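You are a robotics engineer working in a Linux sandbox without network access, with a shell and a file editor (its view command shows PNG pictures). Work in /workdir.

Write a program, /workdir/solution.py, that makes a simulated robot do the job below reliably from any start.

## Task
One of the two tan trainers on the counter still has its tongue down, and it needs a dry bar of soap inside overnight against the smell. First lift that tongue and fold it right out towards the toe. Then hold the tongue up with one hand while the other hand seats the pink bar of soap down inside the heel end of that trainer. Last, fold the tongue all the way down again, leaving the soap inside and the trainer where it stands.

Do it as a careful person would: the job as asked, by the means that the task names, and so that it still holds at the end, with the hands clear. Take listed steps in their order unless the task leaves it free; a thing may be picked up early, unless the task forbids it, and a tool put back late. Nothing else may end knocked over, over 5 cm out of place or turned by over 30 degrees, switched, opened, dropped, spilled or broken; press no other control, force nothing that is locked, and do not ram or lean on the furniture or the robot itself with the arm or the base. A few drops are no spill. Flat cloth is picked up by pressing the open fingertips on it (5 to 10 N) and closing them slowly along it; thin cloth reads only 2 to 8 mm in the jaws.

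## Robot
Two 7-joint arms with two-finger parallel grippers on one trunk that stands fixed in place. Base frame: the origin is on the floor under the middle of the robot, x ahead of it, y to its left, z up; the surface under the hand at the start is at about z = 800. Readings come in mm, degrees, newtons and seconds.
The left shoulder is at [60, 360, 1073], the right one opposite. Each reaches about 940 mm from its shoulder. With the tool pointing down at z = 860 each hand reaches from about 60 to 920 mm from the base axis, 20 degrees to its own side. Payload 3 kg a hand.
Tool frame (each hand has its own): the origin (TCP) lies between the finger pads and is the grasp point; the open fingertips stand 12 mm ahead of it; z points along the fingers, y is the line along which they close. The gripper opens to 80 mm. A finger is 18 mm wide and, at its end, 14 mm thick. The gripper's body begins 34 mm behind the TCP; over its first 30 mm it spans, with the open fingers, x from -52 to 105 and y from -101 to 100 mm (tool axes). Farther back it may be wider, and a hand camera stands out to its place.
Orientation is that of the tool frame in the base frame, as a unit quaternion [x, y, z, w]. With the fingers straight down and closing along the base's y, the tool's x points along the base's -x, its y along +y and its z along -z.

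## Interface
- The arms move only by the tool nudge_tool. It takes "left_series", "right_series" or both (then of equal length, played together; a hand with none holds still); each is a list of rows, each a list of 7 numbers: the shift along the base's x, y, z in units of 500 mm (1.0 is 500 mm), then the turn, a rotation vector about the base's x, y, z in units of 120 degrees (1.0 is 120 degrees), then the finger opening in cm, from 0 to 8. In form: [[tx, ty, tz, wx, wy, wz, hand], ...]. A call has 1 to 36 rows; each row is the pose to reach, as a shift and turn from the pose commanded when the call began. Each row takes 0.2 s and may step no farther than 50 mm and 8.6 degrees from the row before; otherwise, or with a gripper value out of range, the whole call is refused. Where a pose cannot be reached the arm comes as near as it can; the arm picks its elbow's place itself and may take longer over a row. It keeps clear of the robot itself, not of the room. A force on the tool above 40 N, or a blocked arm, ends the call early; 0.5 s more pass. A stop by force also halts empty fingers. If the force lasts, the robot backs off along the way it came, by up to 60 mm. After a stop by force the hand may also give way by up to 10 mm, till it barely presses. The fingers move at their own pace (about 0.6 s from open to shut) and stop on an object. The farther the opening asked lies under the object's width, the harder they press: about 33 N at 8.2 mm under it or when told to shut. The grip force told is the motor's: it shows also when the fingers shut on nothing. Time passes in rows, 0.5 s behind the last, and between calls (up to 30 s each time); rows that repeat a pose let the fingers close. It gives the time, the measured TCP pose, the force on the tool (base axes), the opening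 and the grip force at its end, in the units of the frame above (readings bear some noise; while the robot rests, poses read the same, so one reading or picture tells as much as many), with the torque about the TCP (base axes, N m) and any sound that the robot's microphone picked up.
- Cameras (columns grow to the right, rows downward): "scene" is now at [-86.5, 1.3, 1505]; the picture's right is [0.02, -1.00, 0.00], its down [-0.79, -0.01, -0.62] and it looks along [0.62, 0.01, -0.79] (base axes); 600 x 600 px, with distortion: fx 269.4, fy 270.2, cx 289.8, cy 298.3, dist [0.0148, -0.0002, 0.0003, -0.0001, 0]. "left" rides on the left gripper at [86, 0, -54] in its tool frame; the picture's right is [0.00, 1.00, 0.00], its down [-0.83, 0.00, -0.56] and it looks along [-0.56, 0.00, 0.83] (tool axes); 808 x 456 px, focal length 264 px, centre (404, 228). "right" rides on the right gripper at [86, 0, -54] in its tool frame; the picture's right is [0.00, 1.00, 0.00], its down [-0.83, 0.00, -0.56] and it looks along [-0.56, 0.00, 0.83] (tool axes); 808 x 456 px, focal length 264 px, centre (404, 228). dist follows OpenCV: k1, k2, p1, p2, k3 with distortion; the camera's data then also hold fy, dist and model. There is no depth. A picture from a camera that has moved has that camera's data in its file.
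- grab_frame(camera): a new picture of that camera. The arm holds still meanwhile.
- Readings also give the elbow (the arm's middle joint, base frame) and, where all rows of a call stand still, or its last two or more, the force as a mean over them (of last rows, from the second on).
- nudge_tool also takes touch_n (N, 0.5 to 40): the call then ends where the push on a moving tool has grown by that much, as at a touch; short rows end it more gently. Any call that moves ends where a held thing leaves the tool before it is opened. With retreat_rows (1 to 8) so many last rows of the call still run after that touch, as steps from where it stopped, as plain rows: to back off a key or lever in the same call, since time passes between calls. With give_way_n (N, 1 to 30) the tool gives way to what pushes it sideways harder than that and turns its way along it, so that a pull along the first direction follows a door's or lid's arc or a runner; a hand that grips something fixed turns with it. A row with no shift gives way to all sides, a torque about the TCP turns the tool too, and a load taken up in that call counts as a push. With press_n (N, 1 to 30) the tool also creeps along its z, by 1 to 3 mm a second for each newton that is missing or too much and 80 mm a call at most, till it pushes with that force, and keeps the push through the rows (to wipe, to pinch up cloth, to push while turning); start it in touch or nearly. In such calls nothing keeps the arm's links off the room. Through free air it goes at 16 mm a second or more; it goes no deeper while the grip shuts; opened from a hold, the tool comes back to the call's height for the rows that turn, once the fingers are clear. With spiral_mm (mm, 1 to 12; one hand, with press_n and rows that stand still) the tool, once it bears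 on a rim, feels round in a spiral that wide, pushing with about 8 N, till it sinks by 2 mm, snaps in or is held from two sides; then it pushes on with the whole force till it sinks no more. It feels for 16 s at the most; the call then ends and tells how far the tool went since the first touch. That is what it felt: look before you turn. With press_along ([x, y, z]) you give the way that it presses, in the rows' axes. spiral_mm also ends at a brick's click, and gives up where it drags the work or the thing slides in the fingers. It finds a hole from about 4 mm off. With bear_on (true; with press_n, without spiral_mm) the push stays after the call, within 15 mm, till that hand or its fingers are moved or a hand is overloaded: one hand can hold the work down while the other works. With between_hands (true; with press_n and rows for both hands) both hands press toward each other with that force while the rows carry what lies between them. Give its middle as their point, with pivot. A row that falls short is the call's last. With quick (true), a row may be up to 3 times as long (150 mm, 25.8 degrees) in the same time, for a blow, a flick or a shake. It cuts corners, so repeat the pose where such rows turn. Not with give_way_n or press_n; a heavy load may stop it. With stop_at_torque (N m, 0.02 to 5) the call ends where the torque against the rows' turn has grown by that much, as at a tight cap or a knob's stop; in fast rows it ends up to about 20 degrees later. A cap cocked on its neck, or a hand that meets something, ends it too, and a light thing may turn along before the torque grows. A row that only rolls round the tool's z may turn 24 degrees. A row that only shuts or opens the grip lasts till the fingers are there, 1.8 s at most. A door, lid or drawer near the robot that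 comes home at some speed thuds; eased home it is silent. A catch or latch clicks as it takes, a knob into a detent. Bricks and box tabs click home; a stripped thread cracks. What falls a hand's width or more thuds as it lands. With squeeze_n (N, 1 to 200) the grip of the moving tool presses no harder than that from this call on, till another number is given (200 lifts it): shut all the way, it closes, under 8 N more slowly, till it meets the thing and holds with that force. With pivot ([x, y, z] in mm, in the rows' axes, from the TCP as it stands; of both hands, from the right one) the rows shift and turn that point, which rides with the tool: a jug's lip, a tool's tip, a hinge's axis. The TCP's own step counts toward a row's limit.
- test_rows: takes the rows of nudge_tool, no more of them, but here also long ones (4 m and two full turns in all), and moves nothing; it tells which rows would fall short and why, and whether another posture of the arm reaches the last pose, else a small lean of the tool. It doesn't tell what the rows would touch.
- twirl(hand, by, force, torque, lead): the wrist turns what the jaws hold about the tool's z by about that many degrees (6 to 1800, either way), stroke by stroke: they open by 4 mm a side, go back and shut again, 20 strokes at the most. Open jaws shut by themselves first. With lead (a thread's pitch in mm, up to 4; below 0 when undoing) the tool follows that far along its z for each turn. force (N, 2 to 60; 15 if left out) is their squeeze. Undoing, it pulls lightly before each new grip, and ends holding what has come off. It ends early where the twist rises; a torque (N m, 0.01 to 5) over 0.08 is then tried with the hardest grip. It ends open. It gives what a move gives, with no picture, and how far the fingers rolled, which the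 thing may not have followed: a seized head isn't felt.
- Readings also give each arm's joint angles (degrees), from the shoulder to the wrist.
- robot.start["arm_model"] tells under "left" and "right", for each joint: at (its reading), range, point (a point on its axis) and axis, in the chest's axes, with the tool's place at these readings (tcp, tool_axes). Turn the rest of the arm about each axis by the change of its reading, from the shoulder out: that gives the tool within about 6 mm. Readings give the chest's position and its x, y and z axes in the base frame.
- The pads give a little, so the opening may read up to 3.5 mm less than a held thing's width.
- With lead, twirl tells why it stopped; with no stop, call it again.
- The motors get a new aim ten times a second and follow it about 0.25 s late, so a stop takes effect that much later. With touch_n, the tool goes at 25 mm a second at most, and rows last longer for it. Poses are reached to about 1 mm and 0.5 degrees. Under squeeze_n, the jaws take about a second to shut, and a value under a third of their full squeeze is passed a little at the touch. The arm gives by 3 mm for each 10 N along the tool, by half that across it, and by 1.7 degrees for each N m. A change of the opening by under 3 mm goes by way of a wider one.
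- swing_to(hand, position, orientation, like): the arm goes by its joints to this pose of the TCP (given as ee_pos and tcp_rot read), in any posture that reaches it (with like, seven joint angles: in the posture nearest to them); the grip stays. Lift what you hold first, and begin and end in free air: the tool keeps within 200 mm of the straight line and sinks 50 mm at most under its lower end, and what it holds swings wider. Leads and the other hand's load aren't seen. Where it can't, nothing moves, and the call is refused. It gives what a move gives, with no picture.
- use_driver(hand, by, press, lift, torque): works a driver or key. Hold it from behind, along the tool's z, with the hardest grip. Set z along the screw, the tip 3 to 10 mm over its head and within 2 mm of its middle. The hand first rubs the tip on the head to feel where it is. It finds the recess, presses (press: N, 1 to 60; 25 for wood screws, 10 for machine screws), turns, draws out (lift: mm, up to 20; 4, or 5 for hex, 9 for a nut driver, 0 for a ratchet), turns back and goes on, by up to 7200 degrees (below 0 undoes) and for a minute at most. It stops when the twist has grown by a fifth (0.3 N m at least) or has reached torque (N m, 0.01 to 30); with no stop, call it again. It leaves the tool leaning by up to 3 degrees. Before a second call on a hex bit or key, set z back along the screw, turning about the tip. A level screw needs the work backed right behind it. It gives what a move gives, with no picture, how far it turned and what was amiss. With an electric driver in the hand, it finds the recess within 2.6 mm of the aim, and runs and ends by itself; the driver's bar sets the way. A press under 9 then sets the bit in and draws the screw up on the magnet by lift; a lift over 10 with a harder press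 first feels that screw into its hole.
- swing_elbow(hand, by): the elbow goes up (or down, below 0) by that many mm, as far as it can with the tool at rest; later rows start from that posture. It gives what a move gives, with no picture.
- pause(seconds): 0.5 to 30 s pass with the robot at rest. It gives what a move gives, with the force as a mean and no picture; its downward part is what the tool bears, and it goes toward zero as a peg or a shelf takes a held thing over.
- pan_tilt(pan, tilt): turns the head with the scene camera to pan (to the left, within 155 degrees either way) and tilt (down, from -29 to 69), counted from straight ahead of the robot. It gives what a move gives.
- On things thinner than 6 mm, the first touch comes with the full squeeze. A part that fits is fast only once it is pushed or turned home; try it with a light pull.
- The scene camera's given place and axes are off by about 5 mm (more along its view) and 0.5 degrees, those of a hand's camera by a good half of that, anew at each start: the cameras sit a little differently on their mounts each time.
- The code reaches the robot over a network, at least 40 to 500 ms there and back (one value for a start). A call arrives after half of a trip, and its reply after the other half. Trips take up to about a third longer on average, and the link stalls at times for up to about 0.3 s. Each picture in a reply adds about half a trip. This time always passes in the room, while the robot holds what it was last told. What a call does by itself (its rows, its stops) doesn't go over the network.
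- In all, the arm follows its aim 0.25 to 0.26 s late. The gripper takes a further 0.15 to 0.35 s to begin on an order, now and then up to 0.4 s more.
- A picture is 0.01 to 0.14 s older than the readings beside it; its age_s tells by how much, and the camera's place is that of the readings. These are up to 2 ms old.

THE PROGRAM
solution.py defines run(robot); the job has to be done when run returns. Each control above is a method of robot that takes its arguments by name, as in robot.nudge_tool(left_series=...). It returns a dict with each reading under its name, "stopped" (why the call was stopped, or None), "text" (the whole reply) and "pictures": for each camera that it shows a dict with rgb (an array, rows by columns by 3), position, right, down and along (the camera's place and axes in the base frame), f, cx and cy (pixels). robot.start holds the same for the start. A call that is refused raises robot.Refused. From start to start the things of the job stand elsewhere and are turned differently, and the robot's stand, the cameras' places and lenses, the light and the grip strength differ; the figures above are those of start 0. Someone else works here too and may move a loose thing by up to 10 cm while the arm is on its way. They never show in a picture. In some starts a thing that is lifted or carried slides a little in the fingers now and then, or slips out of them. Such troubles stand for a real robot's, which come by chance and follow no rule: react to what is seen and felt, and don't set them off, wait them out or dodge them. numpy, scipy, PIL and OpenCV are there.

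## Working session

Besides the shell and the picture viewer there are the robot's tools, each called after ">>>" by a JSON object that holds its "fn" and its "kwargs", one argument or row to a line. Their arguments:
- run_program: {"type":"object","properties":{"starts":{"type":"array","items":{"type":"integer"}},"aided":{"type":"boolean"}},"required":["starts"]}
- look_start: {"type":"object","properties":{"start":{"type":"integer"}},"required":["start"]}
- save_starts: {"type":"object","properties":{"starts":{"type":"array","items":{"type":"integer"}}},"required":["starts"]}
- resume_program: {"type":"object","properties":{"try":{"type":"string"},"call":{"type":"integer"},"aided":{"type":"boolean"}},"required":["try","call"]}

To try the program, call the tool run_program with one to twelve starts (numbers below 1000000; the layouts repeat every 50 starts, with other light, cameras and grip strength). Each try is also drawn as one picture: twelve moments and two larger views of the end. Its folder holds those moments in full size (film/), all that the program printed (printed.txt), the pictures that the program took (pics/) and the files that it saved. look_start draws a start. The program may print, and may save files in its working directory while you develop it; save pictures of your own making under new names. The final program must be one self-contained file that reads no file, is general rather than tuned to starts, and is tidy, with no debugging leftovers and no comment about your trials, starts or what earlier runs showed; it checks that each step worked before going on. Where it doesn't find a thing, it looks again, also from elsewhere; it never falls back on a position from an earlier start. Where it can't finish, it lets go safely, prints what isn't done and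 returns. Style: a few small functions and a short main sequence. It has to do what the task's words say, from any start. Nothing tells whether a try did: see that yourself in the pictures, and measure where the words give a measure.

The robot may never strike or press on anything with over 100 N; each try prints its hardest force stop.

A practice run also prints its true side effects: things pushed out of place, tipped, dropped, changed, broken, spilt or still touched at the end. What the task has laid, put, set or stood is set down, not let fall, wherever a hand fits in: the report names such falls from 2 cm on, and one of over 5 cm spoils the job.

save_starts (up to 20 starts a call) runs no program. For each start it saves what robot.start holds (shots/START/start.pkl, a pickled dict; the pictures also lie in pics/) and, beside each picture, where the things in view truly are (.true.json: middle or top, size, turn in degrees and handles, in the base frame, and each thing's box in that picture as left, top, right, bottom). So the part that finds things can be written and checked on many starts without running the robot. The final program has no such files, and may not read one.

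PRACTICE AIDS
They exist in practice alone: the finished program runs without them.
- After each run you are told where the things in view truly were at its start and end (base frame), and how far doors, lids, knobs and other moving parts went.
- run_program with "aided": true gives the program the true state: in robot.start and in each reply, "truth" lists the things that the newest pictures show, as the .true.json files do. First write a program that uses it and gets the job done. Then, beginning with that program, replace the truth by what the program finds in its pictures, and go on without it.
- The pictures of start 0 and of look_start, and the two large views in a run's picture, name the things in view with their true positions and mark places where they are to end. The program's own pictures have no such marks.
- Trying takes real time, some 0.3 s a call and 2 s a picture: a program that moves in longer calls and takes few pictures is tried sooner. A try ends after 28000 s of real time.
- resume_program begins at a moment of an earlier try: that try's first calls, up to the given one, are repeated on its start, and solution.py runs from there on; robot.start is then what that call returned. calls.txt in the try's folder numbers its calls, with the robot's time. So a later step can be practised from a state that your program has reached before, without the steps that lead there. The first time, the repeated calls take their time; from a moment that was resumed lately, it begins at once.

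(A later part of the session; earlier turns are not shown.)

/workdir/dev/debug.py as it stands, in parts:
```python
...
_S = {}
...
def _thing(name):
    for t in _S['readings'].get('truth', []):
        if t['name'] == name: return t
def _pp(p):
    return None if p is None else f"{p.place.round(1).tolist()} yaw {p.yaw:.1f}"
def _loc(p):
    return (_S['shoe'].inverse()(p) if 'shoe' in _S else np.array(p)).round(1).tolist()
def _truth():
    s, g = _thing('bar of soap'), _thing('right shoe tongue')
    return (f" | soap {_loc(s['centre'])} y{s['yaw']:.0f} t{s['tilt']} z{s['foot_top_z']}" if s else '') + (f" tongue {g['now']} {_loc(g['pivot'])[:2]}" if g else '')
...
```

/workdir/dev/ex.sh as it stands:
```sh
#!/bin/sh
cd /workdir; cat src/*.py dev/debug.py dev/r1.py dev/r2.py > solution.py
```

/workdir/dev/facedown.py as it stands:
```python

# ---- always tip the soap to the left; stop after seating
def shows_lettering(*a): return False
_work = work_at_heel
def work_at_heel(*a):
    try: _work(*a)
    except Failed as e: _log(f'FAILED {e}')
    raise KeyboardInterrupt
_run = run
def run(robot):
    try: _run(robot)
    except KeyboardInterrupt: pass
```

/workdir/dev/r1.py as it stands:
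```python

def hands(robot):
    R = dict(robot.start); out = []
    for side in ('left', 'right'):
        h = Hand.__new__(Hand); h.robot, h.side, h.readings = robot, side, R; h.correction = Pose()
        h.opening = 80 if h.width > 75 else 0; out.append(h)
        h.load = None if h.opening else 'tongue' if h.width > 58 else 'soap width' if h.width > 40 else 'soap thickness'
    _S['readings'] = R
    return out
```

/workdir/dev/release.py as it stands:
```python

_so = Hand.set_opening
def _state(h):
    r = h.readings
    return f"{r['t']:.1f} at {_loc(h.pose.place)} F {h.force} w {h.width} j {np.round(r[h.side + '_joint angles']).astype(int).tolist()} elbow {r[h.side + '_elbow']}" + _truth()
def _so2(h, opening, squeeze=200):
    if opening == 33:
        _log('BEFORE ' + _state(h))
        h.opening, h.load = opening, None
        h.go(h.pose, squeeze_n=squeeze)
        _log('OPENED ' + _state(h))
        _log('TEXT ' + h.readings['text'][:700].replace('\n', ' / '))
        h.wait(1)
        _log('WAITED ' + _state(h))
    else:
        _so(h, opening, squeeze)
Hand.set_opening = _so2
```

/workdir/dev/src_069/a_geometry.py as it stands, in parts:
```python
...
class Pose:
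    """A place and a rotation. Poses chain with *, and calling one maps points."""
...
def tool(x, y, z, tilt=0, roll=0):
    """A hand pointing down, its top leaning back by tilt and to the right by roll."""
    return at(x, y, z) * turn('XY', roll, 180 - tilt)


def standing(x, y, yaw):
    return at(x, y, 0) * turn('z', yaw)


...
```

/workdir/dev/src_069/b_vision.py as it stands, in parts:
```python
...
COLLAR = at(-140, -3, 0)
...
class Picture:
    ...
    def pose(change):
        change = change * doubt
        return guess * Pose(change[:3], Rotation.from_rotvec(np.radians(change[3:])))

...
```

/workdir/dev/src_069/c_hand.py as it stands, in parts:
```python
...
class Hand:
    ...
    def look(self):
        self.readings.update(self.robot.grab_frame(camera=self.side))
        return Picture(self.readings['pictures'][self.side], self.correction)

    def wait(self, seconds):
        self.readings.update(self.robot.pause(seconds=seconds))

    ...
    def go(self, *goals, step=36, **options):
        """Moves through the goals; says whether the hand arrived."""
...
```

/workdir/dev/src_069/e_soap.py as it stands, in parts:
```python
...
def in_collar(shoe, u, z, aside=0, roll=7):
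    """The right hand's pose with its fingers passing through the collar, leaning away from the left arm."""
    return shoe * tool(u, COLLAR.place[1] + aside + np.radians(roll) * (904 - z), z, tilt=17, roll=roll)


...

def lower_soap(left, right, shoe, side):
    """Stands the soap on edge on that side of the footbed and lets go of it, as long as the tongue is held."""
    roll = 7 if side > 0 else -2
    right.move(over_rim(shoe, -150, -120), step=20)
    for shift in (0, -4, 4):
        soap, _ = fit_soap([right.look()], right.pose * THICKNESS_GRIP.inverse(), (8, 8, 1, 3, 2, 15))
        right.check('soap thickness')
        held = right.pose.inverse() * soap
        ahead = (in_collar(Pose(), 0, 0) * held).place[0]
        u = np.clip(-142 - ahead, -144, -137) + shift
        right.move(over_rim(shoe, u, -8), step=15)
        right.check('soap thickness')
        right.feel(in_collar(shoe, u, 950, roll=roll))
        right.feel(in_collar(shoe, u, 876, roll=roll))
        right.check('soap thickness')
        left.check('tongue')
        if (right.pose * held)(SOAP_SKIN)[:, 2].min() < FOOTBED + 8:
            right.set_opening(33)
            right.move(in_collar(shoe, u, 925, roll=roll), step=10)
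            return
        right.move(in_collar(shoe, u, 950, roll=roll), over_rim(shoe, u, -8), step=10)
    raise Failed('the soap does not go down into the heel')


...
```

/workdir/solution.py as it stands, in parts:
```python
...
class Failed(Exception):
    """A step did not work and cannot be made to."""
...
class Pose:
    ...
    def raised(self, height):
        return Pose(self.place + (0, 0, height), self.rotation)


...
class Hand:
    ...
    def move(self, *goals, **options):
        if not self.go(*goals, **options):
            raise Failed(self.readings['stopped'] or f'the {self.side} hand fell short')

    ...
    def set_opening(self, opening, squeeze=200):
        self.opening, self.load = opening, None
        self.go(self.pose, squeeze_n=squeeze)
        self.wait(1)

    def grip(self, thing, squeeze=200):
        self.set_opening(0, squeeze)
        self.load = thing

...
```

>>> {"fn": "resume_program", "kwargs": {
  "try": "070_start0",
  "call": 76,
  "aided": true
}}

```text
start 0: the program ran to its end; ended at 141 s after 8 calls; force stops 0; side effects: soap bar tipped; shoe right tongue is still touched; picture: runs/071_start0/film.png
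truly, at the start (base frame, mm): right shoe tongue middle [652.0, 64.0, 904.0], turned to -0.0 degrees (shut 0.0, open 160.0); bar of soap middle [370.0, -86.0, 815.0], turned -7.0 degrees; inside of the right trainer top [645.0, 61.0, 836.0], turned 8.0 degrees; tile cleaner bottle trigger middle [847.0, -306.0, 1025.0], turned to -0.0 degrees (shut 0.0, open 20.0); toothbrush middle [688.0, 338.0, 863.0], turned 51.0 degrees; clear plastic box middle [697.0, 336.0, 830.0], turned -78.0 degrees; left tan trainer middle [661.0, 192.0, 861.0], turned 10.0 degrees; left shoe tongue middle [786.0, 214.0, 892.0], turned to 159.7 degrees (shut 0.0, open 160.0); clear lid middle [696.0, 341.0, 802.0], turned -78.0 degrees; spray head middle [819.0, 633.0, 1105.0], turned to 0.0 degrees (shut -25.0, open 30.0); dial middle [720.0, -350.0, 848.0], turned to 0.0 degrees (shut 0.0, open 355.0); dryer door middle [596.0, -606.0, 1022.0], turned to 0.0 degrees (shut 0.0, open 115.0); tile cleaner bottle middle [860.0, -340.0, 935.0], turned -70.0 degrees; bottle cap middle [904.0, 126.0, 1028.0], turned -140.0 degrees; right tan trainer middle [644.0, 63.0, 861.0], turned 8.0 degrees; sponge middle [750.0, -265.0, 816.0]
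truly, at the end (base frame, mm): right shoe tongue middle [769.0, 83.0, 901.0], turned to 151.5 degrees (shut 0.0, open 160.0); bar of soap middle [567.0, 52.0, 864.0], turned 10.0 degrees; inside of the right trainer top [644.0, 64.0, 836.0], turned 8.0 degrees; soft white brush middle [832.0, 72.0, 818.0], turned -122.0 degrees; right tan trainer middle [643.0, 65.0, 861.0], turned 8.0 degrees; shoe soap bottle middle [904.0, 126.0, 916.0], turned -140.0 degrees; left shoe tongue middle [786.0, 214.0, 892.0], turned to 159.7 degrees (shut 0.0, open 160.0); bottle cap middle [904.0, 126.0, 1028.0], turned -140.0 degrees; left tan trainer middle [661.0, 192.0, 861.0], turned 10.0 degrees; horsehair brush middle [914.0, 223.0, 819.0], turned -137.0 degrees; big water bottle middle [992.0, 167.0, 961.0], turned -125.0 degrees; yellow-green cloth middle [832.0, -108.0, 806.0]; shoelace middle [583.0, -191.0, 802.0]; stiff black brush middle [990.0, -75.0, 821.0], turned -87.0 degrees; white brush tray middle [968.0, -95.0, 823.0], turned 0.0 degrees; toothbrush middle [688.0, 338.0, 863.0], turned 51.0 degrees
truly, parts that move: right shoe tongue turns from 0 (shut) to 160 (open) degrees: -0 at the start, -0 to 159.3 on the way, 151.5 at the end; tile cleaner bottle trigger turns from 0 (shut) to 20 (open) degrees: -0 at the start, -0 to -0 on the way, -0 at the end; left shoe tongue turns from 0 (shut) to 160 (open) degrees: 159.7 at the start, 159.7 to 159.7 on the way, 159.7 at the end; spray head turns from -25 (shut) to 30 (open) degrees: 0 at the start, 0 to 0 on the way, 0 at the end; dial turns from 0 (shut) to 355 (open) degrees: 0 at the start, 0 to 0 on the way, 0 at the end; dryer door turns from 0 (shut) to 115 (open) degrees: 0 at the start, 0 to 0 on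 the way, 0 at the end
start 129.8 [-140.7, -3.6, 885.8] F [ 0.9  2.8 -0.1] M [0.01, 0.04, 0.01] w 28.1 g 33.3  | soap [-145.8, -4.1, 872.0] y10 t85 z[832.0, 911.0] tongue 151.4 [-0.7, 1.3]
open33 135.4 [-140.7, -3.7, 885.8] F [ 0.3 -0.2 -0.3] M [-0.06, 0.01, -0.01] w 28.0 g 0.0  | soap [-145.8, -4.1, 872.0] y10 t85 z[832.0, 911.0] tongue 151.4 [-0.7, 1.3]
right_elbow: [154.3, -137.2, 1288.8]
right joints allow a turn about the tool's z of: [120.0, -270.0]
chest position: [0.0, -0.0, 1073.0]
chest axes: [[1.0, 0.0, 0.0], [0.0, 1.0, 0.0], [0.0, 0.0, 1.0]]
head pan, tilt: [-0.1, 50.1]
z888 136.2 [-141.7, -3.9, 886.0] F [ 3.4  0.3 -3.3] M [0.02, 0.1, -0.01] w 28.1 g 0.0  | soap [-145.8, -4.1, 872.0] y10 t85 z[833.0, 911.0] tongue 151.7 [-0.9, 0.3]
z891 136.9 [-141.4, -3.1, 892.5] F [ 3.3  0.6 -3.3] M [0.07, 0.03, 0.02] w 28.7 g 0.0  | soap [-145.8, -4.1, 878.0] y10 t85 z[839.0, 918.0] tongue 150.3 [-1.9, 0.5]
z894 137.8 [-141.7, -4.0, 893.7] F [ 3.8  1.8 -3.5] M [0.01, 0.07, 0.04] w 28.3 g 0.2  | soap [-145.9, -5.0, 880.0] y10 t85 z[840.0, 919.0] tongue 150.3 [-1.9, 0.5]
z897 138.6 [-141.9, -3.4, 897.2] F [ 3.7  0.9 -4.7] M [0.01, 0.11, -0.01] w 28.4 g 0.0  | soap [-146.8, -3.9, 883.0] y10 t86 z[844.0, 922.0] tongue 150.3 [-1.9, 0.5]
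z900 139.3 [-141.9, -3.3, 900.6] F [ 4.2  0.7 -4.4] M [-0.04, 0.07, 0.05] w 28.7 g 0.1  | soap [-146.8, -3.9, 886.0] y10 t86 z[847.0, 926.0] tongue 150.3 [-2.8, 0.6]
z905 140.1 [-141.5, -3.0, 904.5] F [ 3.2  0.2 -4.7] M [-0.07, 0.08, -0.04] w 28.8 g 0.0  | soap [-146.7, -2.9, 890.0] y10 t86 z[851.0, 930.0] tongue 150.2 [-2.8, 0.6]
z915 140.9 [-143.9, -2.1, 916.4] F [-0.1  0.4  0.3] M [0.02, 0.0, 0.04] w 32.5 g 0.1  | soap [-147.6, -2.8, 864.0] y10 t84 z[832.0, 897.0] tongue 151.5 [-2.7, 1.6]
```

```bash
cd /workdir && cat > dev/r2.py <<'E'

def run(robot):
    left, right = hands(robot)
    _S['left'], _S['right'] = left, right
    shoe = _S['shoe'] = standing(711.9, 73.8, 7.8)
    def say(tag):
        print(tag, f"{right.readings['t']:.1f}", _loc(right.pose.place), 'F', right.force, 'w', right.width, _truth())
    say('start')
    right.opening, right.load = 33, None
    right.go(right.pose, squeeze_n=200); say('open33')
    here = right.pose
    for du in (2, 4, 6, 8):
        right.go(Pose(here.place + shoe.rotation.apply((du, 0, 0)), here.rotation)); right.wait(.5); say(f'du{du}')
        if right.width > 31.5: break
    right.go(in_collar(shoe, -142, 925, roll=-2), step=10); say('up')
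E
sh dev/ex.sh
```

```text
(no output)
```

>>> {"fn": "resume_program", "kwargs": {
  "try": "070_start0",
  "call": 76,
  "aided": true
}}

```text
start 0: the program ran to its end; ended at 144 s after 10 calls; force stops 0; side effects: soap bar tipped; shoe right tongue is still touched; picture: runs/072_start0/film.png
truly, at the start (base frame, mm): right shoe tongue middle [652.0, 64.0, 904.0], turned to -0.0 degrees (shut 0.0, open 160.0); bar of soap middle [370.0, -86.0, 815.0], turned -7.0 degrees; inside of the right trainer top [645.0, 61.0, 836.0], turned 8.0 degrees; tile cleaner bottle trigger middle [847.0, -306.0, 1025.0], turned to -0.0 degrees (shut 0.0, open 20.0); toothbrush middle [688.0, 338.0, 863.0], turned 51.0 degrees; clear plastic box middle [697.0, 336.0, 830.0], turned -78.0 degrees; left tan trainer middle [661.0, 192.0, 861.0], turned 10.0 degrees; left shoe tongue middle [786.0, 214.0, 892.0], turned to 159.7 degrees (shut 0.0, open 160.0); clear lid middle [696.0, 341.0, 802.0], turned -78.0 degrees; spray head middle [819.0, 633.0, 1105.0], turned to 0.0 degrees (shut -25.0, open 30.0); dial middle [720.0, -350.0, 848.0], turned to 0.0 degrees (shut 0.0, open 355.0); dryer door middle [596.0, -606.0, 1022.0], turned to 0.0 degrees (shut 0.0, open 115.0); tile cleaner bottle middle [860.0, -340.0, 935.0], turned -70.0 degrees; bottle cap middle [904.0, 126.0, 1028.0], turned -140.0 degrees; right tan trainer middle [644.0, 63.0, 861.0], turned 8.0 degrees; sponge middle [750.0, -265.0, 816.0]
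truly, at the end (base frame, mm): right shoe tongue middle [774.0, 83.0, 901.0], turned to 151.0 degrees (shut 0.0, open 160.0); bar of soap middle [573.0, 50.0, 864.0], turned 8.0 degrees; soft white brush middle [832.0, 72.0, 818.0], turned -122.0 degrees; right tan trainer middle [649.0, 64.0, 861.0], turned 8.0 degrees; shoe soap bottle middle [904.0, 126.0, 916.0], turned -140.0 degrees; left shoe tongue middle [786.0, 214.0, 892.0], turned to 159.7 degrees (shut 0.0, open 160.0); left tan trainer middle [661.0, 192.0, 861.0], turned 10.0 degrees; horsehair brush middle [914.0, 223.0, 819.0], turned -137.0 degrees; big water bottle middle [992.0, 167.0, 961.0], turned -125.0 degrees; yellow-green cloth middle [832.0, -108.0, 806.0]; stiff black brush middle [990.0, -75.0, 821.0], turned -87.0 degrees; shoelace middle [583.0, -191.0, 802.0]; white brush tray middle [968.0, -95.0, 823.0], turned 0.0 degrees; toothbrush middle [688.0, 338.0, 863.0], turned 51.0 degrees; clear plastic box middle [697.0, 336.0, 830.0], turned -78.0 degrees; clear lid middle [696.0, 341.0, 802.0], turned -78.0 degrees
truly, parts that move: right shoe tongue turns from 0 (shut) to 160 (open) degrees: -0 at the start, -0 to 151.4 on the way, 151 at the end; tile cleaner bottle trigger turns from 0 (shut) to 20 (open) degrees: -0 at the start, -0 to -0 on the way, -0 at the end; left shoe tongue turns from 0 (shut) to 160 (open) degrees: 159.7 at the start, 159.7 to 159.7 on the way, 159.7 at the end; spray head turns from -25 (shut) to 30 (open) degrees: 0 at the start, 0 to 0 on the way, 0 at the end; dial turns from 0 (shut) to 355 (open) degrees: 0 at the start, 0 to 0 on the way, 0 at the end; dryer door turns from 0 (shut) to 115 (open) degrees: 0 at the start, 0 to 0 on the way, 0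 at the end
start 129.8 [-140.7, -3.6, 885.8] F [ 0.9  2.8 -0.1] w 28.1  tongue 151.4 [-0.7, 1.3]
open33 135.4 [-140.7, -3.7, 885.8] F [ 0.3 -0.3 -0.4] w 28.0  tongue 151.4 [-0.7, 1.3]
du2 137.2 [-140.2, -3.5, 885.7] F [-4.8 -1.5  1.6] w 28.1  tongue 151.0 [0.3, 1.2]
du4 139.1 [-138.1, -3.3, 886.0] F [-9.3 -2.9  1.2] w 28.2  tongue 150.2 [2.4, 1.9]
du6 141.0 [-136.1, -3.6, 886.4] F [-13.8  -2.7   3.5] w 28.6  tongue 149.3 [4.4, 1.6]
du8 142.8 [-128.8, -4.0, 888.5] F [-5.7  0.3  7.1] w 31.8  tongue 150.2 [5.5, 2.5]
up 144.4 [-142.1, -3.0, 921.7] F [-0.5  0.  -0.4] w 32.8  tongue 151.0 [3.2, 0.8]
```

```bash
cd /workdir && cat > dev/r2.py <<'E'

def run(robot):
    left, right = hands(robot)
    _S['left'], _S['right'] = left, right
    def truth_shoe():
        g = _thing('right shoe tongue'); t = _thing('right tan trainer')
        return standing(*g['pivot'][:2], t['yaw'] if t else 8)
    left.look()
    def pose(shoe, u, z, roll, tilt):
        return shoe * tool(u, COLLAR.place[1] + np.radians(roll) * (904 - z), z, tilt=tilt, roll=roll)
    right.opening = 10
    out = []
    for roll, tilt, u, z in [(7,17,-141,886),(4,17,-141,886),(1,17,-141,886),(-2,17,-141,886),(-5,17,-141,886),
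                             (-2,17,-141,889),(-2,17,-141,892),(-2,17,-138,886),(-2,17,-144,886),(-2,17,-147,886),(-2,12,-141,886),(-2,22,-141,886),
                             (7,17,-138,886),(7,17,-144,886),(7,17,-147,886),(7,17,-141,883),(7,17,-141,889),(10,17,-141,886)]:
        shoe = _S['shoe'] = truth_shoe()
        right.opening = 15
        right.go(right.pose)
        ok = right.go(pose(shoe, u, z, roll, tilt), step=10)
        right.opening = 42
        right.go(right.pose); right.wait(.5)
        _S['shoe'] = truth_shoe()
        print((roll, tilt, u, z), ok, _loc(right.pose.place), 'F', right.force, 'w', right.width, _pp(_S['shoe']))
E
sh dev/ex.sh
```

```text
(no output)
```

>>> {"fn": "resume_program", "kwargs": {
  "try": "070_start0",
  "call": 109,
  "aided": true
}}

```text
start 0: the program ran to its end; ended at 350 s after 73 calls; force stops 0; side effects: soap bar tipped; shoe right tongue is still touched; shoe right is still touched; bar of soap was let fall 2 cm into its place; picture: runs/073_start0/film.png
truly, at the start (base frame, mm): right shoe tongue middle [652.0, 64.0, 904.0], turned to -0.0 degrees (shut 0.0, open 160.0); bar of soap middle [370.0, -86.0, 815.0], turned -7.0 degrees; inside of the right trainer top [645.0, 61.0, 836.0], turned 8.0 degrees; tile cleaner bottle trigger middle [847.0, -306.0, 1025.0], turned to -0.0 degrees (shut 0.0, open 20.0); toothbrush middle [688.0, 338.0, 863.0], turned 51.0 degrees; clear plastic box middle [697.0, 336.0, 830.0], turned -78.0 degrees; left tan trainer middle [661.0, 192.0, 861.0], turned 10.0 degrees; left shoe tongue middle [786.0, 214.0, 892.0], turned to 159.7 degrees (shut 0.0, open 160.0); clear lid middle [696.0, 341.0, 802.0], turned -78.0 degrees; spray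 head middle [819.0, 633.0, 1105.0], turned to 0.0 degrees (shut -25.0, open 30.0); dial middle [720.0, -350.0, 848.0], turned to 0.0 degrees (shut 0.0, open 355.0); dryer door middle [596.0, -606.0, 1022.0], turned to 0.0 degrees (shut 0.0, open 115.0); tile cleaner bottle middle [860.0, -340.0, 935.0], turned -70.0 degrees; bottle cap middle [904.0, 126.0, 1028.0], turned -140.0 degrees; right tan trainer middle [644.0, 63.0, 861.0], turned 8.0 degrees; sponge middle [750.0, -265.0, 816.0]
truly, at the end (base frame, mm): right shoe tongue middle [767.0, 82.0, 903.0], turned to 150.8 degrees (shut 0.0, open 160.0); right tan trainer middle [643.0, 61.0, 862.0], turned 10.0 degrees; soft white brush middle [832.0, 72.0, 818.0], turned -122.0 degrees; shoe soap bottle middle [904.0, 126.0, 916.0], turned -140.0 degrees; left shoe tongue middle [786.0, 214.0, 892.0], turned to 159.8 degrees (shut 0.0, open 160.0); left tan trainer middle [661.0, 192.0, 861.0], turned 10.0 degrees; horsehair brush middle [914.0, 223.0, 819.0], turned -137.0 degrees; big water bottle middle [992.0, 167.0, 961.0], turned -125.0 degrees; yellow-green cloth middle [832.0, -108.0, 806.0]; shoelace middle [583.0, -191.0, 802.0]; stiff black brush middle [990.0, -75.0, 821.0], turned -87.0 degrees; white brush tray middle [968.0, -95.0, 823.0], turned 0.0 degrees; toothbrush middle [688.0, 338.0, 863.0], turned 51.0 degrees; clear plastic box middle [697.0, 336.0, 830.0], turned -78.0 degrees; clear lid middle [696.0, 341.0, 802.0], turned -78.0 degrees; green basin middle [901.0, 374.0, 839.0], turned -90.0 degrees
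truly, parts that move: right shoe tongue turns from 0 (shut) to 160 (open) degrees: -0 at the start, -0 to 151.6 on the way, 150.8 at the end; tile cleaner bottle trigger turns from 0 (shut) to 20 (open) degrees: -0 at the start, -0 to -0 on the way, -0 at the end; left shoe tongue turns from 0 (shut) to 160 (open) degrees: 159.7 at the start, 159.7 to 159.8 on the way, 159.8 at the end; spray head turns from -25 (shut) to 30 (open) degrees: 0 at the start, 0 to 0 on the way, 0 at the end; dial turns from 0 (shut) to 355 (open) degrees: 0 at the start, 0 to 0 on the way, 0 at the end; dryer door turns from 0 (shut) to 115 (open) degrees: 0 at the start, 0 to 0 on the way, 0 at the end
(7, 17, -141, 886) True [-141.0, 0.9, 884.9] F [0.  1.4 1.6] w 26.5 [711.0, 74.0, 0.0] yaw 8.0
(4, 17, -141, 886) True [-140.3, -1.2, 886.7] F [0.1 1.1 1.6] w 28.8 [711.0, 74.0, 0.0] yaw 8.0
(1, 17, -141, 886) True [-141.8, -2.6, 886.7] F [ 0.5 -1.2  1.5] w 28.9 [711.0, 74.0, 0.0] yaw 8.0
(-2, 17, -141, 886) True [-141.0, -3.8, 885.9] F [ 0.8 -2.4  0.3] w 28.0 [711.0, 74.0, 0.0] yaw 8.0
(-5, 17, -141, 886) True [-140.6, -5.9, 886.4] F [ 0.3 -2.4  1.6] w 28.0 [710.0, 75.0, 0.0] yaw 8.0
(-2, 17, -141, 889) True [-141.2, -3.7, 888.5] F [ 0.5 -1.6  1. ] w 31.1 [710.0, 75.0, 0.0] yaw 8.0
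(-2, 17, -141, 892) True [-140.1, -3.7, 892.4] F [0.2 0.1 1.1] w 36.0 [710.0, 75.0, 0.0] yaw 8.0
(-2, 17, -138, 886) True [-138.2, -3.7, 885.4] F [-0.4 -0.2  0.4] w 27.4 [710.0, 75.0, 0.0] yaw 8.0
(-2, 17, -144, 886) True [-144.0, -4.0, 887.2] F [-0.4  0.   2. ] w 29.6 [710.0, 75.0, 0.0] yaw 8.0
(-2, 17, -147, 886) True [-145.4, -4.2, 888.5] F [ 5.6 -0.7  3. ] w 31.3 [710.0, 75.0, 0.0] yaw 8.0
(-2, 12, -141, 886) True [-141.5, -4.0, 885.7] F [ 1.5 -2.2  0.4] w 29.6 [710.0, 75.0, 0.0] yaw 8.0
(-2, 22, -141, 886) True [-139.7, -4.0, 885.7] F [ 0.3 -0.9 -0.2] w 26.3 [710.0, 75.0, 0.0] yaw 8.0
(7, 17, -138, 886) True [-138.6, 0.8, 886.1] F [0.8 3.2 1.8] w 27.8 [710.0, 74.0, 0.0] yaw 8.0
(7, 17, -144, 886) True [-142.6, 2.0, 887.3] F [0.8 1.2 3.2] w 28.0 [709.0, 74.0, 0.0] yaw 9.0
(7, 17, -147, 886) True [-146.0, 1.2, 888.3] F [3.6 1.7 4.8] w 27.1 [709.0, 73.0, 0.0] yaw 9.0
(7, 17, -141, 883) True [-140.7, -0.4, 883.6] F [-0.7  2.8  1.7] w 24.7 [709.0, 73.0, 0.0] yaw 9.0
(7, 17, -141, 889) True [-141.1, -0.8, 889.9] F [-1.   1.6  2.5] w 31.2 [709.0, 73.0, 0.0] yaw 9.0
(10, 17, -141, 886) True [-140.5, 3.6, 886.3] F [1.  1.2 0. ] w 26.7 [709.0, 73.0, 0.0] yaw 10.0
```

```bash
cd /workdir; python - <<'E'
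import glob,re
out=[]
for f in sorted(glob.glob('/workdir/runs/0[4-6]*/trace.txt')):
    L=open(f).read().split('\n'); side=None
    for i,l in enumerate(L):
        if 'shows_lettering' in l: side='True' in l
        if 'lower_soap done' in l:
            p=[x for x in L[max(0,i-4):i] if 'feel right' in x]
            if not p: continue
            p=p[-1]
            z=re.search(r'at \[([^\]]*)\]',p).group(1).split(',')
            s=re.search(r'soap \[([^\]]*)\]',p); s2=re.search(r'soap \[([^\]]*)\]',l)
            out.append((side,float(z[2]),s and float(s.group(1).split(',')[2]),s2 and float(s2.group(1).split(',')[2]),int(l.split()[0])-int(p.split()[0]),f.split('/')[3]))
for side in (True,False,None):
    o=[x for x in out if x[0] is side]
    print(side,len(o)); print(' '.join(f"{x[1]:.0f}/{x[2] and int(x[2])}>{x[3] and int(x[3])}({x[4]}s)" for x in o))
E
```

```text
True 45
888/873>864(5s) 892/877>864(5s) 889/876>865(5s) 891/877>864(6s) 888/875>865(5s) 890/876>864(5s) 890/876>864(4s) 891/877>865(5s) 889/877>864(5s) 892/877>864(4s) 890/877>865(5s) 887/873>865(5s) 891/874>865(4s) 890/872>865(6s) 891/877>864(5s) 891/877>864(4s) 891/877>864(5s) 891/877>864(4s) 887/873>864(5s) 891/876>864(5s) 887/875>864(4s) 890/876>864(4s) 891/872>864(5s) 892/878>865(5s) 890/879>865(5s) 889/873>864(5s) 887/873>864(5s) 888/875>864(5s) 891/877>864(6s) 890/876>865(5s) 889/875>864(5s) 890/876>865(8s) 891/876>864(4s) 890/867>865(5s) 890/876>865(6s) 888/876>865(5s) 891/877>865(4s) 888/876>865(5s) 888/874>864(5s) 892/868>864(5s) 890/867>864(5s) 891/880>864(4s) 890/873>865(5s) 889/875>864(4s) 889/876>864(5s)
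False 9
888/870>865(5s) 889/874>864(4s) 892/878>864(4s) 890/876>864(5s) 890/877>864(6s) 886/873>864(10s) 885/869>864(9s) 886/871>864(9s) 886/872>864(8s)
None 6
886/872>864(9s) 886/872>864(8s) 886/871>864(8s) 886/871>864(8s) 886/873>864(9s) 886/873>864(9s)
```

```bash
cd /workdir && python - <<'E'
p='src/e_soap.py'; s=open(p).read()
old='''            right.set_opening(33)
            right.move(in_collar(shoe, u, 925, roll=roll), step=10)
            return
'''
new='''            release_soap(right)
            right.move(in_collar(shoe, u, 925, roll=roll), step=10)
            return
'''
assert old in s; s=s.replace(old,new)
old='''def lower_soap(left, right, shoe, side):'''
new='''def release_soap(right):
    """Opens the fingers as low in the collar as it leaves them room to."""
    for height in (891, 894, 897):
        right.move(right.pose.raised(max(0, height - right.pose.place[2])))
        right.set_opening(33)
        if right.width > 30.5:
            return
        right.grip('soap thickness')
    raise Failed('the fingers cannot open in the collar')


def lower_soap(left, right, shoe, side):'''
assert old in s; s=s.replace(old,new)
open(p,'w').write(s)
E
sed -i '/_log(.TEXT /d' dev/release.py
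cat src/*.py dev/debug.py dev/release.py dev/facedown.py > solution.py; python -m py_compile solution.py
```

```text
(no output)
```

>>> {"fn": "run_program", "kwargs": {
  "starts": [23,54,0,31,49,60],
  "aided": true
}}

```text
start 23: the program ran to its end; ended at 250 s after 130 calls; force stops 0; side effects: soap bar tipped; shoe right tongue is still touched; soap bar is still touched; picture: runs/074_start23/film.png
truly, at the start (base frame, mm): right shoe tongue middle [652.0, 64.0, 904.0], turned to -0.0 degrees (shut 0.0, open 160.0); bar of soap middle [472.0, -214.0, 815.0], turned 122.0 degrees; inside of the right trainer top [645.0, 61.0, 836.0], turned 8.0 degrees; toothbrush middle [688.0, 338.0, 863.0], turned 51.0 degrees; tile cleaner bottle trigger middle [847.0, -306.0, 1025.0], turned to -0.0 degrees (shut 0.0, open 20.0); left shoe tongue middle [786.0, 214.0, 892.0], turned to 159.7 degrees (shut 0.0, open 160.0); shoelace middle [583.0, -191.0, 802.0]; bottle cap middle [904.0, 126.0, 1028.0], turned -140.0 degrees; left tan trainer middle [661.0, 192.0, 861.0], turned 10.0 degrees; clear plastic box middle [697.0, 336.0, 830.0], turned -78.0 degrees; spray switch middle [799.0, 637.0, 1125.0], turned to -0.0 degrees (shut 0.0, open 22.0); shoelace middle [582.0, -336.0, 802.0]; dial middle [720.0, -350.0, 848.0], turned to 0.0 degrees (shut 0.0, open 355.0); spray head middle [819.0, 633.0, 1105.0], turned to 0.0 degrees (shut -25.0, open 30.0); dryer door middle [596.0, -606.0, 1022.0], turned to 0.0 degrees (shut 0.0, open 115.0); clear lid middle [696.0, 341.0, 802.0], turned -78.0 degrees
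truly, at the end (base frame, mm): right shoe tongue middle [770.0, 81.0, 900.0], turned to 152.3 degrees (shut 0.0, open 160.0); inside of the right trainer top [646.0, 61.0, 836.0], turned 8.0 degrees; right tan trainer middle [645.0, 63.0, 861.0], turned 8.0 degrees; soft white brush middle [832.0, 72.0, 818.0], turned -122.0 degrees; shoe soap bottle middle [904.0, 126.0, 916.0], turned -140.0 degrees; left shoe tongue middle [786.0, 214.0, 892.0], turned to 159.7 degrees (shut 0.0, open 160.0); left tan trainer middle [661.0, 192.0, 861.0], turned 10.0 degrees; horsehair brush middle [914.0, 223.0, 819.0], turned -137.0 degrees; big water bottle middle [992.0, 167.0, 961.0], turned -125.0 degrees; yellow-green cloth middle [832.0, -108.0, 806.0]; shoelace middle [583.0, -191.0, 802.0]; stiff black brush middle [990.0, -75.0, 821.0], turned -87.0 degrees; white brush tray middle [968.0, -95.0, 823.0], turned 0.0 degrees; toothbrush middle [688.0, 338.0, 863.0], turned 51.0 degrees; clear plastic box middle [697.0, 336.0, 830.0], turned -78.0 degrees; clear lid middle [696.0, 341.0, 802.0], turned -78.0 degrees
truly, parts that move: right shoe tongue turns from 0 (shut) to 160 (open) degrees: -0 at the start, -0 to 160 on the way, 152.3 at the end; tile cleaner bottle trigger turns from 0 (shut) to 20 (open) degrees: -0 at the start, -0 to -0 on the way, -0 at the end; left shoe tongue turns from 0 (shut) to 160 (open) degrees: 159.7 at the start, 159.7 to 159.7 on the way, 159.7 at the end; spray switch turns from 0 (shut) to 22 (open) degrees: -0 at the start, -0 to -0 on the way, -0 at the end; dial turns from 0 (shut) to 355 (open) degrees: 0 at the start, 0 to 0 on the way, 0 at the end; spray head turns from -25 (shut) to 30 (open) degrees: 0 at the start, 0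 to 0 on the way, 0 at the end; dryer door turns from 0 (shut) to 115 (open) degrees: 0 at the start, 0 to 0 on the way, 0 at the end

start 54: the program ran to its end; ended at 194 s after 112 calls; force stops 0; side effects: soap bar tipped; shoe right tongue is still touched; soap bar is still touched; picture: runs/074_start54/film.png
truly, at the start (base frame, mm): right shoe tongue middle [602.0, 114.0, 904.0], turned to -0.0 degrees (shut 0.0, open 160.0); bar of soap middle [334.0, -31.0, 815.0], turned -32.0 degrees; inside of the right trainer top [595.0, 111.0, 836.0], turned 8.0 degrees; tile cleaner bottle trigger middle [797.0, -256.0, 1025.0], turned to -0.0 degrees (shut 0.0, open 20.0); shoelace middle [533.0, -141.0, 802.0]; dial middle [670.0, -300.0, 848.0], turned to 0.0 degrees (shut 0.0, open 355.0); toothbrush middle [638.0, 388.0, 863.0], turned 51.0 degrees; sponge middle [700.0, -215.0, 816.0]; left shoe tongue middle [736.0, 264.0, 892.0], turned to 159.7 degrees (shut 0.0, open 160.0); tile cleaner bottle middle [810.0, -290.0, 935.0], turned -70.0 degrees; spray switch middle [749.0, 687.0, 1125.0], turned to -0.0 degrees (shut 0.0, open 22.0); kitchen timer middle [670.0, -300.0, 817.0], turned -100.0 degrees; bottle cap middle [854.0, 176.0, 1028.0], turned -140.0 degrees; shoelace middle [532.0, -286.0, 802.0]; left tan trainer middle [611.0, 242.0, 861.0], turned 10.0 degrees; clear plastic box middle [647.0, 386.0, 830.0], turned -78.0 degrees
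truly, at the end (base frame, mm): right shoe tongue middle [719.0, 132.0, 901.0], turned to 151.1 degrees (shut 0.0, open 160.0); inside of the right trainer top [595.0, 112.0, 836.0], turned 8.0 degrees; right tan trainer middle [594.0, 114.0, 861.0], turned 8.0 degrees; soft white brush middle [782.0, 122.0, 818.0], turned -122.0 degrees; shoe soap bottle middle [854.0, 176.0, 916.0], turned -140.0 degrees; left shoe tongue middle [736.0, 264.0, 892.0], turned to 159.7 degrees (shut 0.0, open 160.0); left tan trainer middle [611.0, 242.0, 861.0], turned 10.0 degrees; horsehair brush middle [864.0, 273.0, 819.0], turned -137.0 degrees; big water bottle middle [942.0, 217.0, 961.0], turned -125.0 degrees; yellow-green cloth middle [782.0, -58.0, 806.0]; shoelace middle [533.0, -141.0, 802.0]; stiff black brush middle [940.0, -25.0, 821.0], turned -87.0 degrees; white brush tray middle [918.0, -45.0, 823.0], turned 0.0 degrees; toothbrush middle [638.0, 388.0, 863.0], turned 51.0 degrees; clear plastic box middle [647.0, 386.0, 830.0], turned -78.0 degrees; clear lid middle [646.0, 391.0, 802.0], turned -78.0 degrees
truly, parts that move: right shoe tongue turns from 0 (shut) to 160 (open) degrees: -0 at the start, -0 to 159.8 on the way, 151.1 at the end; tile cleaner bottle trigger turns from 0 (shut) to 20 (open) degrees: -0 at the start, -0 to -0 on the way, -0 at the end; dial turns from 0 (shut) to 355 (open) degrees: 0 at the start, 0 to 0 on the way, 0 at the end; left shoe tongue turns from 0 (shut) to 160 (open) degrees: 159.7 at the start, 159.7 to 159.7 on the way, 159.7 at the end; spray switch turns from 0 (shut) to 22 (open) degrees: -0 at the start, -0 to -0 on the way, -0 at the end; dryer door turns from 0 (shut) to 115 (open) degrees: 0 at the start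, 0 to 0 on the way, 0 at the end; dryer heat knob turns from 0 (shut) to 90 (open) degrees: 0 at the start, 0 to 0 on the way, 0 at the end

start 0: the program ran to its end; ended at 181 s after 108 calls; force stops 0; side effects: soap bar tipped; shoe right tongue is still touched; soap bar is still touched; picture: runs/074_start0/film.png
truly, at the start (base frame, mm): right shoe tongue middle [652.0, 64.0, 904.0], turned to -0.0 degrees (shut 0.0, open 160.0); bar of soap middle [370.0, -86.0, 815.0], turned -7.0 degrees; inside of the right trainer top [645.0, 61.0, 836.0], turned 8.0 degrees; tile cleaner bottle trigger middle [847.0, -306.0, 1025.0], turned to -0.0 degrees (shut 0.0, open 20.0); toothbrush middle [688.0, 338.0, 863.0], turned 51.0 degrees; clear plastic box middle [697.0, 336.0, 830.0], turned -78.0 degrees; left tan trainer middle [661.0, 192.0, 861.0], turned 10.0 degrees; left shoe tongue middle [786.0, 214.0, 892.0], turned to 159.7 degrees (shut 0.0, open 160.0); clear lid middle [696.0, 341.0, 802.0], turned -78.0 degrees; spray head middle [819.0, 633.0, 1105.0], turned to 0.0 degrees (shut -25.0, open 30.0); dial middle [720.0, -350.0, 848.0], turned to 0.0 degrees (shut 0.0, open 355.0); dryer door middle [596.0, -606.0, 1022.0], turned to 0.0 degrees (shut 0.0, open 115.0); tile cleaner bottle middle [860.0, -340.0, 935.0], turned -70.0 degrees; bottle cap middle [904.0, 126.0, 1028.0], turned -140.0 degrees; right tan trainer middle [644.0, 63.0, 861.0], turned 8.0 degrees; sponge middle [750.0, -265.0, 816.0]
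truly, at the end (base frame, mm): right shoe tongue middle [772.0, 83.0, 900.0], turned to 152.1 degrees (shut 0.0, open 160.0); inside of the right trainer top [648.0, 63.0, 836.0], turned 8.0 degrees; right tan trainer middle [646.0, 65.0, 861.0], turned 8.0 degrees; soft white brush middle [832.0, 72.0, 818.0], turned -122.0 degrees; shoe soap bottle middle [904.0, 126.0, 916.0], turned -140.0 degrees; left shoe tongue middle [786.0, 214.0, 892.0], turned to 159.7 degrees (shut 0.0, open 160.0); left tan trainer middle [661.0, 192.0, 861.0], turned 10.0 degrees; horsehair brush middle [914.0, 223.0, 819.0], turned -137.0 degrees; big water bottle middle [992.0, 167.0, 961.0], turned -125.0 degrees; yellow-green cloth middle [832.0, -108.0, 806.0]; shoelace middle [583.0, -191.0, 802.0]; stiff black brush middle [990.0, -75.0, 821.0], turned -87.0 degrees; white brush tray middle [968.0, -95.0, 823.0], turned 0.0 degrees; toothbrush middle [688.0, 338.0, 863.0], turned 51.0 degrees; clear plastic box middle [697.0, 336.0, 830.0], turned -78.0 degrees; clear lid middle [696.0, 341.0, 802.0], turned -78.0 degrees
truly, parts that move: right shoe tongue turns from 0 (shut) to 160 (open) degrees: -0 at the start, -0 to 160 on the way, 152.1 at the end; tile cleaner bottle trigger turns from 0 (shut) to 20 (open) degrees: -0 at the start, -0 to -0 on the way, -0 at the end; left shoe tongue turns from 0 (shut) to 160 (open) degrees: 159.7 at the start, 159.7 to 159.7 on the way, 159.7 at the end; spray head turns from -25 (shut) to 30 (open) degrees: 0 at the start, 0 to 0 on the way, 0 at the end; dial turns from 0 (shut) to 355 (open) degrees: 0 at the start, 0 to 0 on the way, 0 at the end; dryer door turns from 0 (shut) to 115 (open) degrees: 0 at the start, 0 to 0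 on the way, 0 at the end

start 31: the program ran to its end; ended at 551 s after 272 calls; force stops 0; side effects: shoe right tongue is still touched; soap bar is still touched; picture: runs/074_start31/film.png
truly, at the start (base frame, mm): right shoe tongue middle [702.0, 14.0, 904.0], turned to -0.0 degrees (shut 0.0, open 160.0); bar of soap middle [458.0, -180.0, 815.0], turned -100.0 degrees; inside of the right trainer top [695.0, 11.0, 836.0], turned 8.0 degrees; toothbrush middle [738.0, 288.0, 863.0], turned 51.0 degrees; clear plastic box middle [747.0, 286.0, 830.0], turned -78.0 degrees; spray head middle [869.0, 583.0, 1105.0], turned to 0.0 degrees (shut -25.0, open 30.0); left shoe tongue middle [836.0, 164.0, 892.0], turned to 159.7 degrees (shut 0.0, open 160.0); left tan trainer middle [711.0, 142.0, 861.0], turned 10.0 degrees; clear lid middle [746.0, 291.0, 802.0], turned -78.0 degrees; shoelace middle [633.0, -241.0, 802.0]; bottle cap middle [954.0, 76.0, 1028.0], turned -140.0 degrees
truly, at the end (base frame, mm): right shoe tongue middle [820.0, 32.0, 901.0], turned to 151.3 degrees (shut 0.0, open 160.0); inside of the right trainer top [696.0, 12.0, 836.0], turned 8.0 degrees; right tan trainer middle [695.0, 13.0, 861.0], turned 8.0 degrees; soft white brush middle [882.0, 22.0, 818.0], turned -122.0 degrees; shoe soap bottle middle [954.0, 76.0, 916.0], turned -140.0 degrees; left shoe tongue middle [836.0, 164.0, 892.0], turned to 159.7 degrees (shut 0.0, open 160.0); left tan trainer middle [711.0, 142.0, 861.0], turned 10.0 degrees; horsehair brush middle [964.0, 173.0, 819.0], turned -137.0 degrees; big water bottle middle [1042.0, 117.0, 961.0], turned -125.0 degrees; yellow-green cloth middle [882.0, -158.0, 806.0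]; shoelace middle [633.0, -241.0, 802.0]; stiff black brush middle [1040.0, -125.0, 821.0], turned -87.0 degrees; white brush tray middle [1018.0, -145.0, 823.0], turned 0.0 degrees; toothbrush middle [738.0, 288.0, 863.0], turned 51.0 degrees; clear plastic box middle [747.0, 286.0, 830.0], turned -78.0 degrees; clear lid middle [746.0, 291.0, 802.0], turned -78.0 degrees
truly, parts that move: right shoe tongue turns from 0 (shut) to 160 (open) degrees: -0 at the start, -0 to 159.1 on the way, 151.3 at the end; spray head turns from -25 (shut) to 30 (open) degrees: 0 at the start, 0 to 0 on the way, 0 at the end; left shoe tongue turns from 0 (shut) to 160 (open) degrees: 159.7 at the start, 159.7 to 159.7 on the way, 159.7 at the end; dryer door turns from 0 (shut) to 115 (open) degrees: 0 at the start, 0 to 0 on the way, 0 at the end; dial turns from 0 (shut) to 355 (open) degrees: 0 at the start, 0 to 0 on the way, 0 at the end; tile cleaner bottle trigger turns from 0 (shut) to 20 (open) degrees: -0 at the start, -0 to -0 on the way, -0 at the end; dryer heat knob turns from 0 (shut) to 90 (open) degrees: 0 at the start, 0 to 0 on the way, 0 at the end
Looking at the soap again: stopped in row 7 (left hand): the held thing left the tool; the commanded pose is now the measured one.
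Looking at the soap again: stopped in row 17 (left hand): the held thing left the tool; the commanded pose is now the measured one.
Looking at the soap again: stopped in row 9 (left hand): the held thing left the tool; the commanded pose is now the measured one.
Looking at the soap again: stopped in row 16 (left hand): the held thing left the tool; the commanded pose is now the measured one.

start 49: the program ran to its end; ended at 187 s after 108 calls; force stops 0; side effects: soap bar tipped; shoe right tongue is still touched; soap bar is still touched; picture: runs/074_start49/film.png
truly, at the start (base frame, mm): right shoe tongue middle [541.0, 24.0, 904.0], turned to -0.0 degrees (shut 0.0, open 160.0); bar of soap middle [399.0, -162.0, 815.0], turned 88.0 degrees; inside of the right trainer top [534.0, 21.0, 836.0], turned 4.0 degrees; toothbrush middle [688.0, 338.0, 863.0], turned 51.0 degrees; left tan trainer middle [661.0, 192.0, 861.0], turned 10.0 degrees; left shoe tongue middle [786.0, 214.0, 892.0], turned to 159.7 degrees (shut 0.0, open 160.0); clear plastic box middle [697.0, 336.0, 830.0], turned -78.0 degrees; clear lid middle [696.0, 341.0, 802.0], turned -78.0 degrees; tile cleaner bottle trigger middle [847.0, -306.0, 1025.0], turned to -0.0 degrees (shut 0.0, open 20.0); bottle cap middle [904.0, 126.0, 1028.0], turned -140.0 degrees; right tan trainer middle [533.0, 23.0, 861.0], turned 4.0 degrees; dryer door middle [596.0, -606.0, 1022.0], turned to 0.0 degrees (shut 0.0, open 115.0); shoelace middle [583.0, -191.0, 802.0]; shoelace middle [582.0, -336.0, 802.0]; dial middle [720.0, -350.0, 848.0], turned to 0.0 degrees (shut 0.0, open 355.0); spray head middle [819.0, 633.0, 1105.0], turned to 0.0 degrees (shut -25.0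, open 30.0)
truly, at the end (base frame, mm): right shoe tongue middle [660.0, 30.0, 900.0], turned to 152.2 degrees (shut 0.0, open 160.0); bar of soap middle [454.0, 19.0, 851.0], turned 9.0 degrees; inside of the right trainer top [535.0, 21.0, 836.0], turned 3.0 degrees; right tan trainer middle [534.0, 23.0, 861.0], turned 3.0 degrees; soft white brush middle [832.0, 72.0, 818.0], turned -122.0 degrees; left tan trainer middle [661.0, 192.0, 861.0], turned 10.0 degrees; left shoe tongue middle [786.0, 214.0, 892.0], turned to 159.7 degrees (shut 0.0, open 160.0); yellow-green cloth middle [832.0, -108.0, 806.0]; shoe soap bottle middle [904.0, 126.0, 916.0], turned -140.0 degrees; shoelace middle [583.0, -191.0, 802.0]; horsehair brush middle [914.0, 223.0, 819.0], turned -137.0 degrees; toothbrush middle [688.0, 338.0, 863.0], turned 51.0 degrees; clear plastic box middle [697.0, 336.0, 830.0], turned -78.0 degrees; sponge middle [750.0, -265.0, 816.0]; white brush tray middle [968.0, -95.0, 823.0], turned 0.0 degrees; clear lid middle [696.0, 341.0, 802.0], turned -78.0 degrees
truly, parts that move: right shoe tongue turns from 0 (shut) to 160 (open) degrees: -0 at the start, -0 to 159.7 on the way, 152.2 at the end; left shoe tongue turns from 0 (shut) to 160 (open) degrees: 159.7 at the start, 159.7 to 159.7 on the way, 159.7 at the end; tile cleaner bottle trigger turns from 0 (shut) to 20 (open) degrees: -0 at the start, -0 to -0 on the way, -0 at the end; dryer door turns from 0 (shut) to 115 (open) degrees: 0 at the start, 0 to 0 on the way, 0 at the end; dial turns from 0 (shut) to 355 (open) degrees: 0 at the start, 0 to 0 on the way, 0 at the end; spray head turns from -25 (shut) to 30 (open) degrees: 0 at the start, 0 to 0 on the way, 0 at the end

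start 60: the program ran to its end; ended at 188 s after 112 calls; force stops 0; side effects: soap bar tipped; shoe right tongue is still touched; soap bar is still touched; picture: runs/074_start60/film.png
truly, at the start (base frame, mm): right shoe tongue middle [702.0, 114.0, 904.0], turned to -0.0 degrees (shut 0.0, open 160.0); bar of soap middle [496.0, -124.0, 815.0], turned -127.0 degrees; inside of the right trainer top [695.0, 111.0, 836.0], turned 8.0 degrees; left tan trainer middle [711.0, 242.0, 861.0], turned 10.0 degrees; shoelace middle [633.0, -141.0, 802.0]; toothbrush middle [738.0, 388.0, 863.0], turned 51.0 degrees; shoelace middle [632.0, -286.0, 802.0]; right tan trainer middle [694.0, 113.0, 861.0], turned 8.0 degrees; left shoe tongue middle [836.0, 264.0, 892.0], turned to 159.7 degrees (shut 0.0, open 160.0); clear plastic box middle [747.0, 386.0, 830.0], turned -78.0 degrees; clear lid middle [746.0, 391.0, 802.0], turned -78.0 degrees; dial middle [770.0, -300.0, 848.0], turned to 0.0 degrees (shut 0.0, open 355.0); tile cleaner bottle trigger middle [897.0, -256.0, 1025.0], turned to -0.0 degrees (shut 0.0, open 20.0); bottle cap middle [954.0, 176.0, 1028.0], turned -140.0 degrees; dryer door middle [646.0, -556.0, 1022.0], turned to 0.0 degrees (shut 0.0, open 115.0); kitchen timer middle [770.0, -300.0, 817.0], turned -100.0 degrees
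truly, at the end (base frame, mm): right shoe tongue middle [821.0, 131.0, 902.0], turned to 150.8 degrees (shut 0.0, open 160.0); inside of the right trainer top [697.0, 113.0, 836.0], turned 7.0 degrees; right tan trainer middle [696.0, 114.0, 861.0], turned 7.0 degrees; soft white brush middle [882.0, 122.0, 818.0], turned -122.0 degrees; shoe soap bottle middle [954.0, 176.0, 916.0], turned -140.0 degrees; left shoe tongue middle [836.0, 264.0, 892.0], turned to 159.7 degrees (shut 0.0, open 160.0); left tan trainer middle [711.0, 242.0, 861.0], turned 10.0 degrees; horsehair brush middle [964.0, 273.0, 819.0], turned -137.0 degrees; big water bottle middle [1042.0, 217.0, 961.0], turned -125.0 degrees; yellow-green cloth middle [882.0, -58.0, 806.0]; shoelace middle [633.0, -141.0, 802.0]; stiff black brush middle [1040.0, -25.0, 821.0], turned -87.0 degrees; white brush tray middle [1018.0, -45.0, 823.0], turned 0.0 degrees; toothbrush middle [738.0, 388.0, 863.0], turned 51.0 degrees; clear plastic box middle [747.0, 386.0, 830.0], turned -78.0 degrees; clear lid middle [746.0, 391.0, 802.0], turned -78.0 degrees
truly, parts that move: right shoe tongue turns from 0 (shut) to 160 (open) degrees: -0 at the start, -0 to 158.8 on the way, 150.8 at the end; left shoe tongue turns from 0 (shut) to 160 (open) degrees: 159.7 at the start, 159.7 to 159.7 on the way, 159.7 at the end; dial turns from 0 (shut) to 355 (open) degrees: 0 at the start, 0 to 0 on the way, 0 at the end; tile cleaner bottle trigger turns from 0 (shut) to 20 (open) degrees: -0 at the start, -0 to -0 on the way, -0 at the end; dryer door turns from 0 (shut) to 115 (open) degrees: 0 at the start, 0 to 0 on the way, 0 at the end
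```

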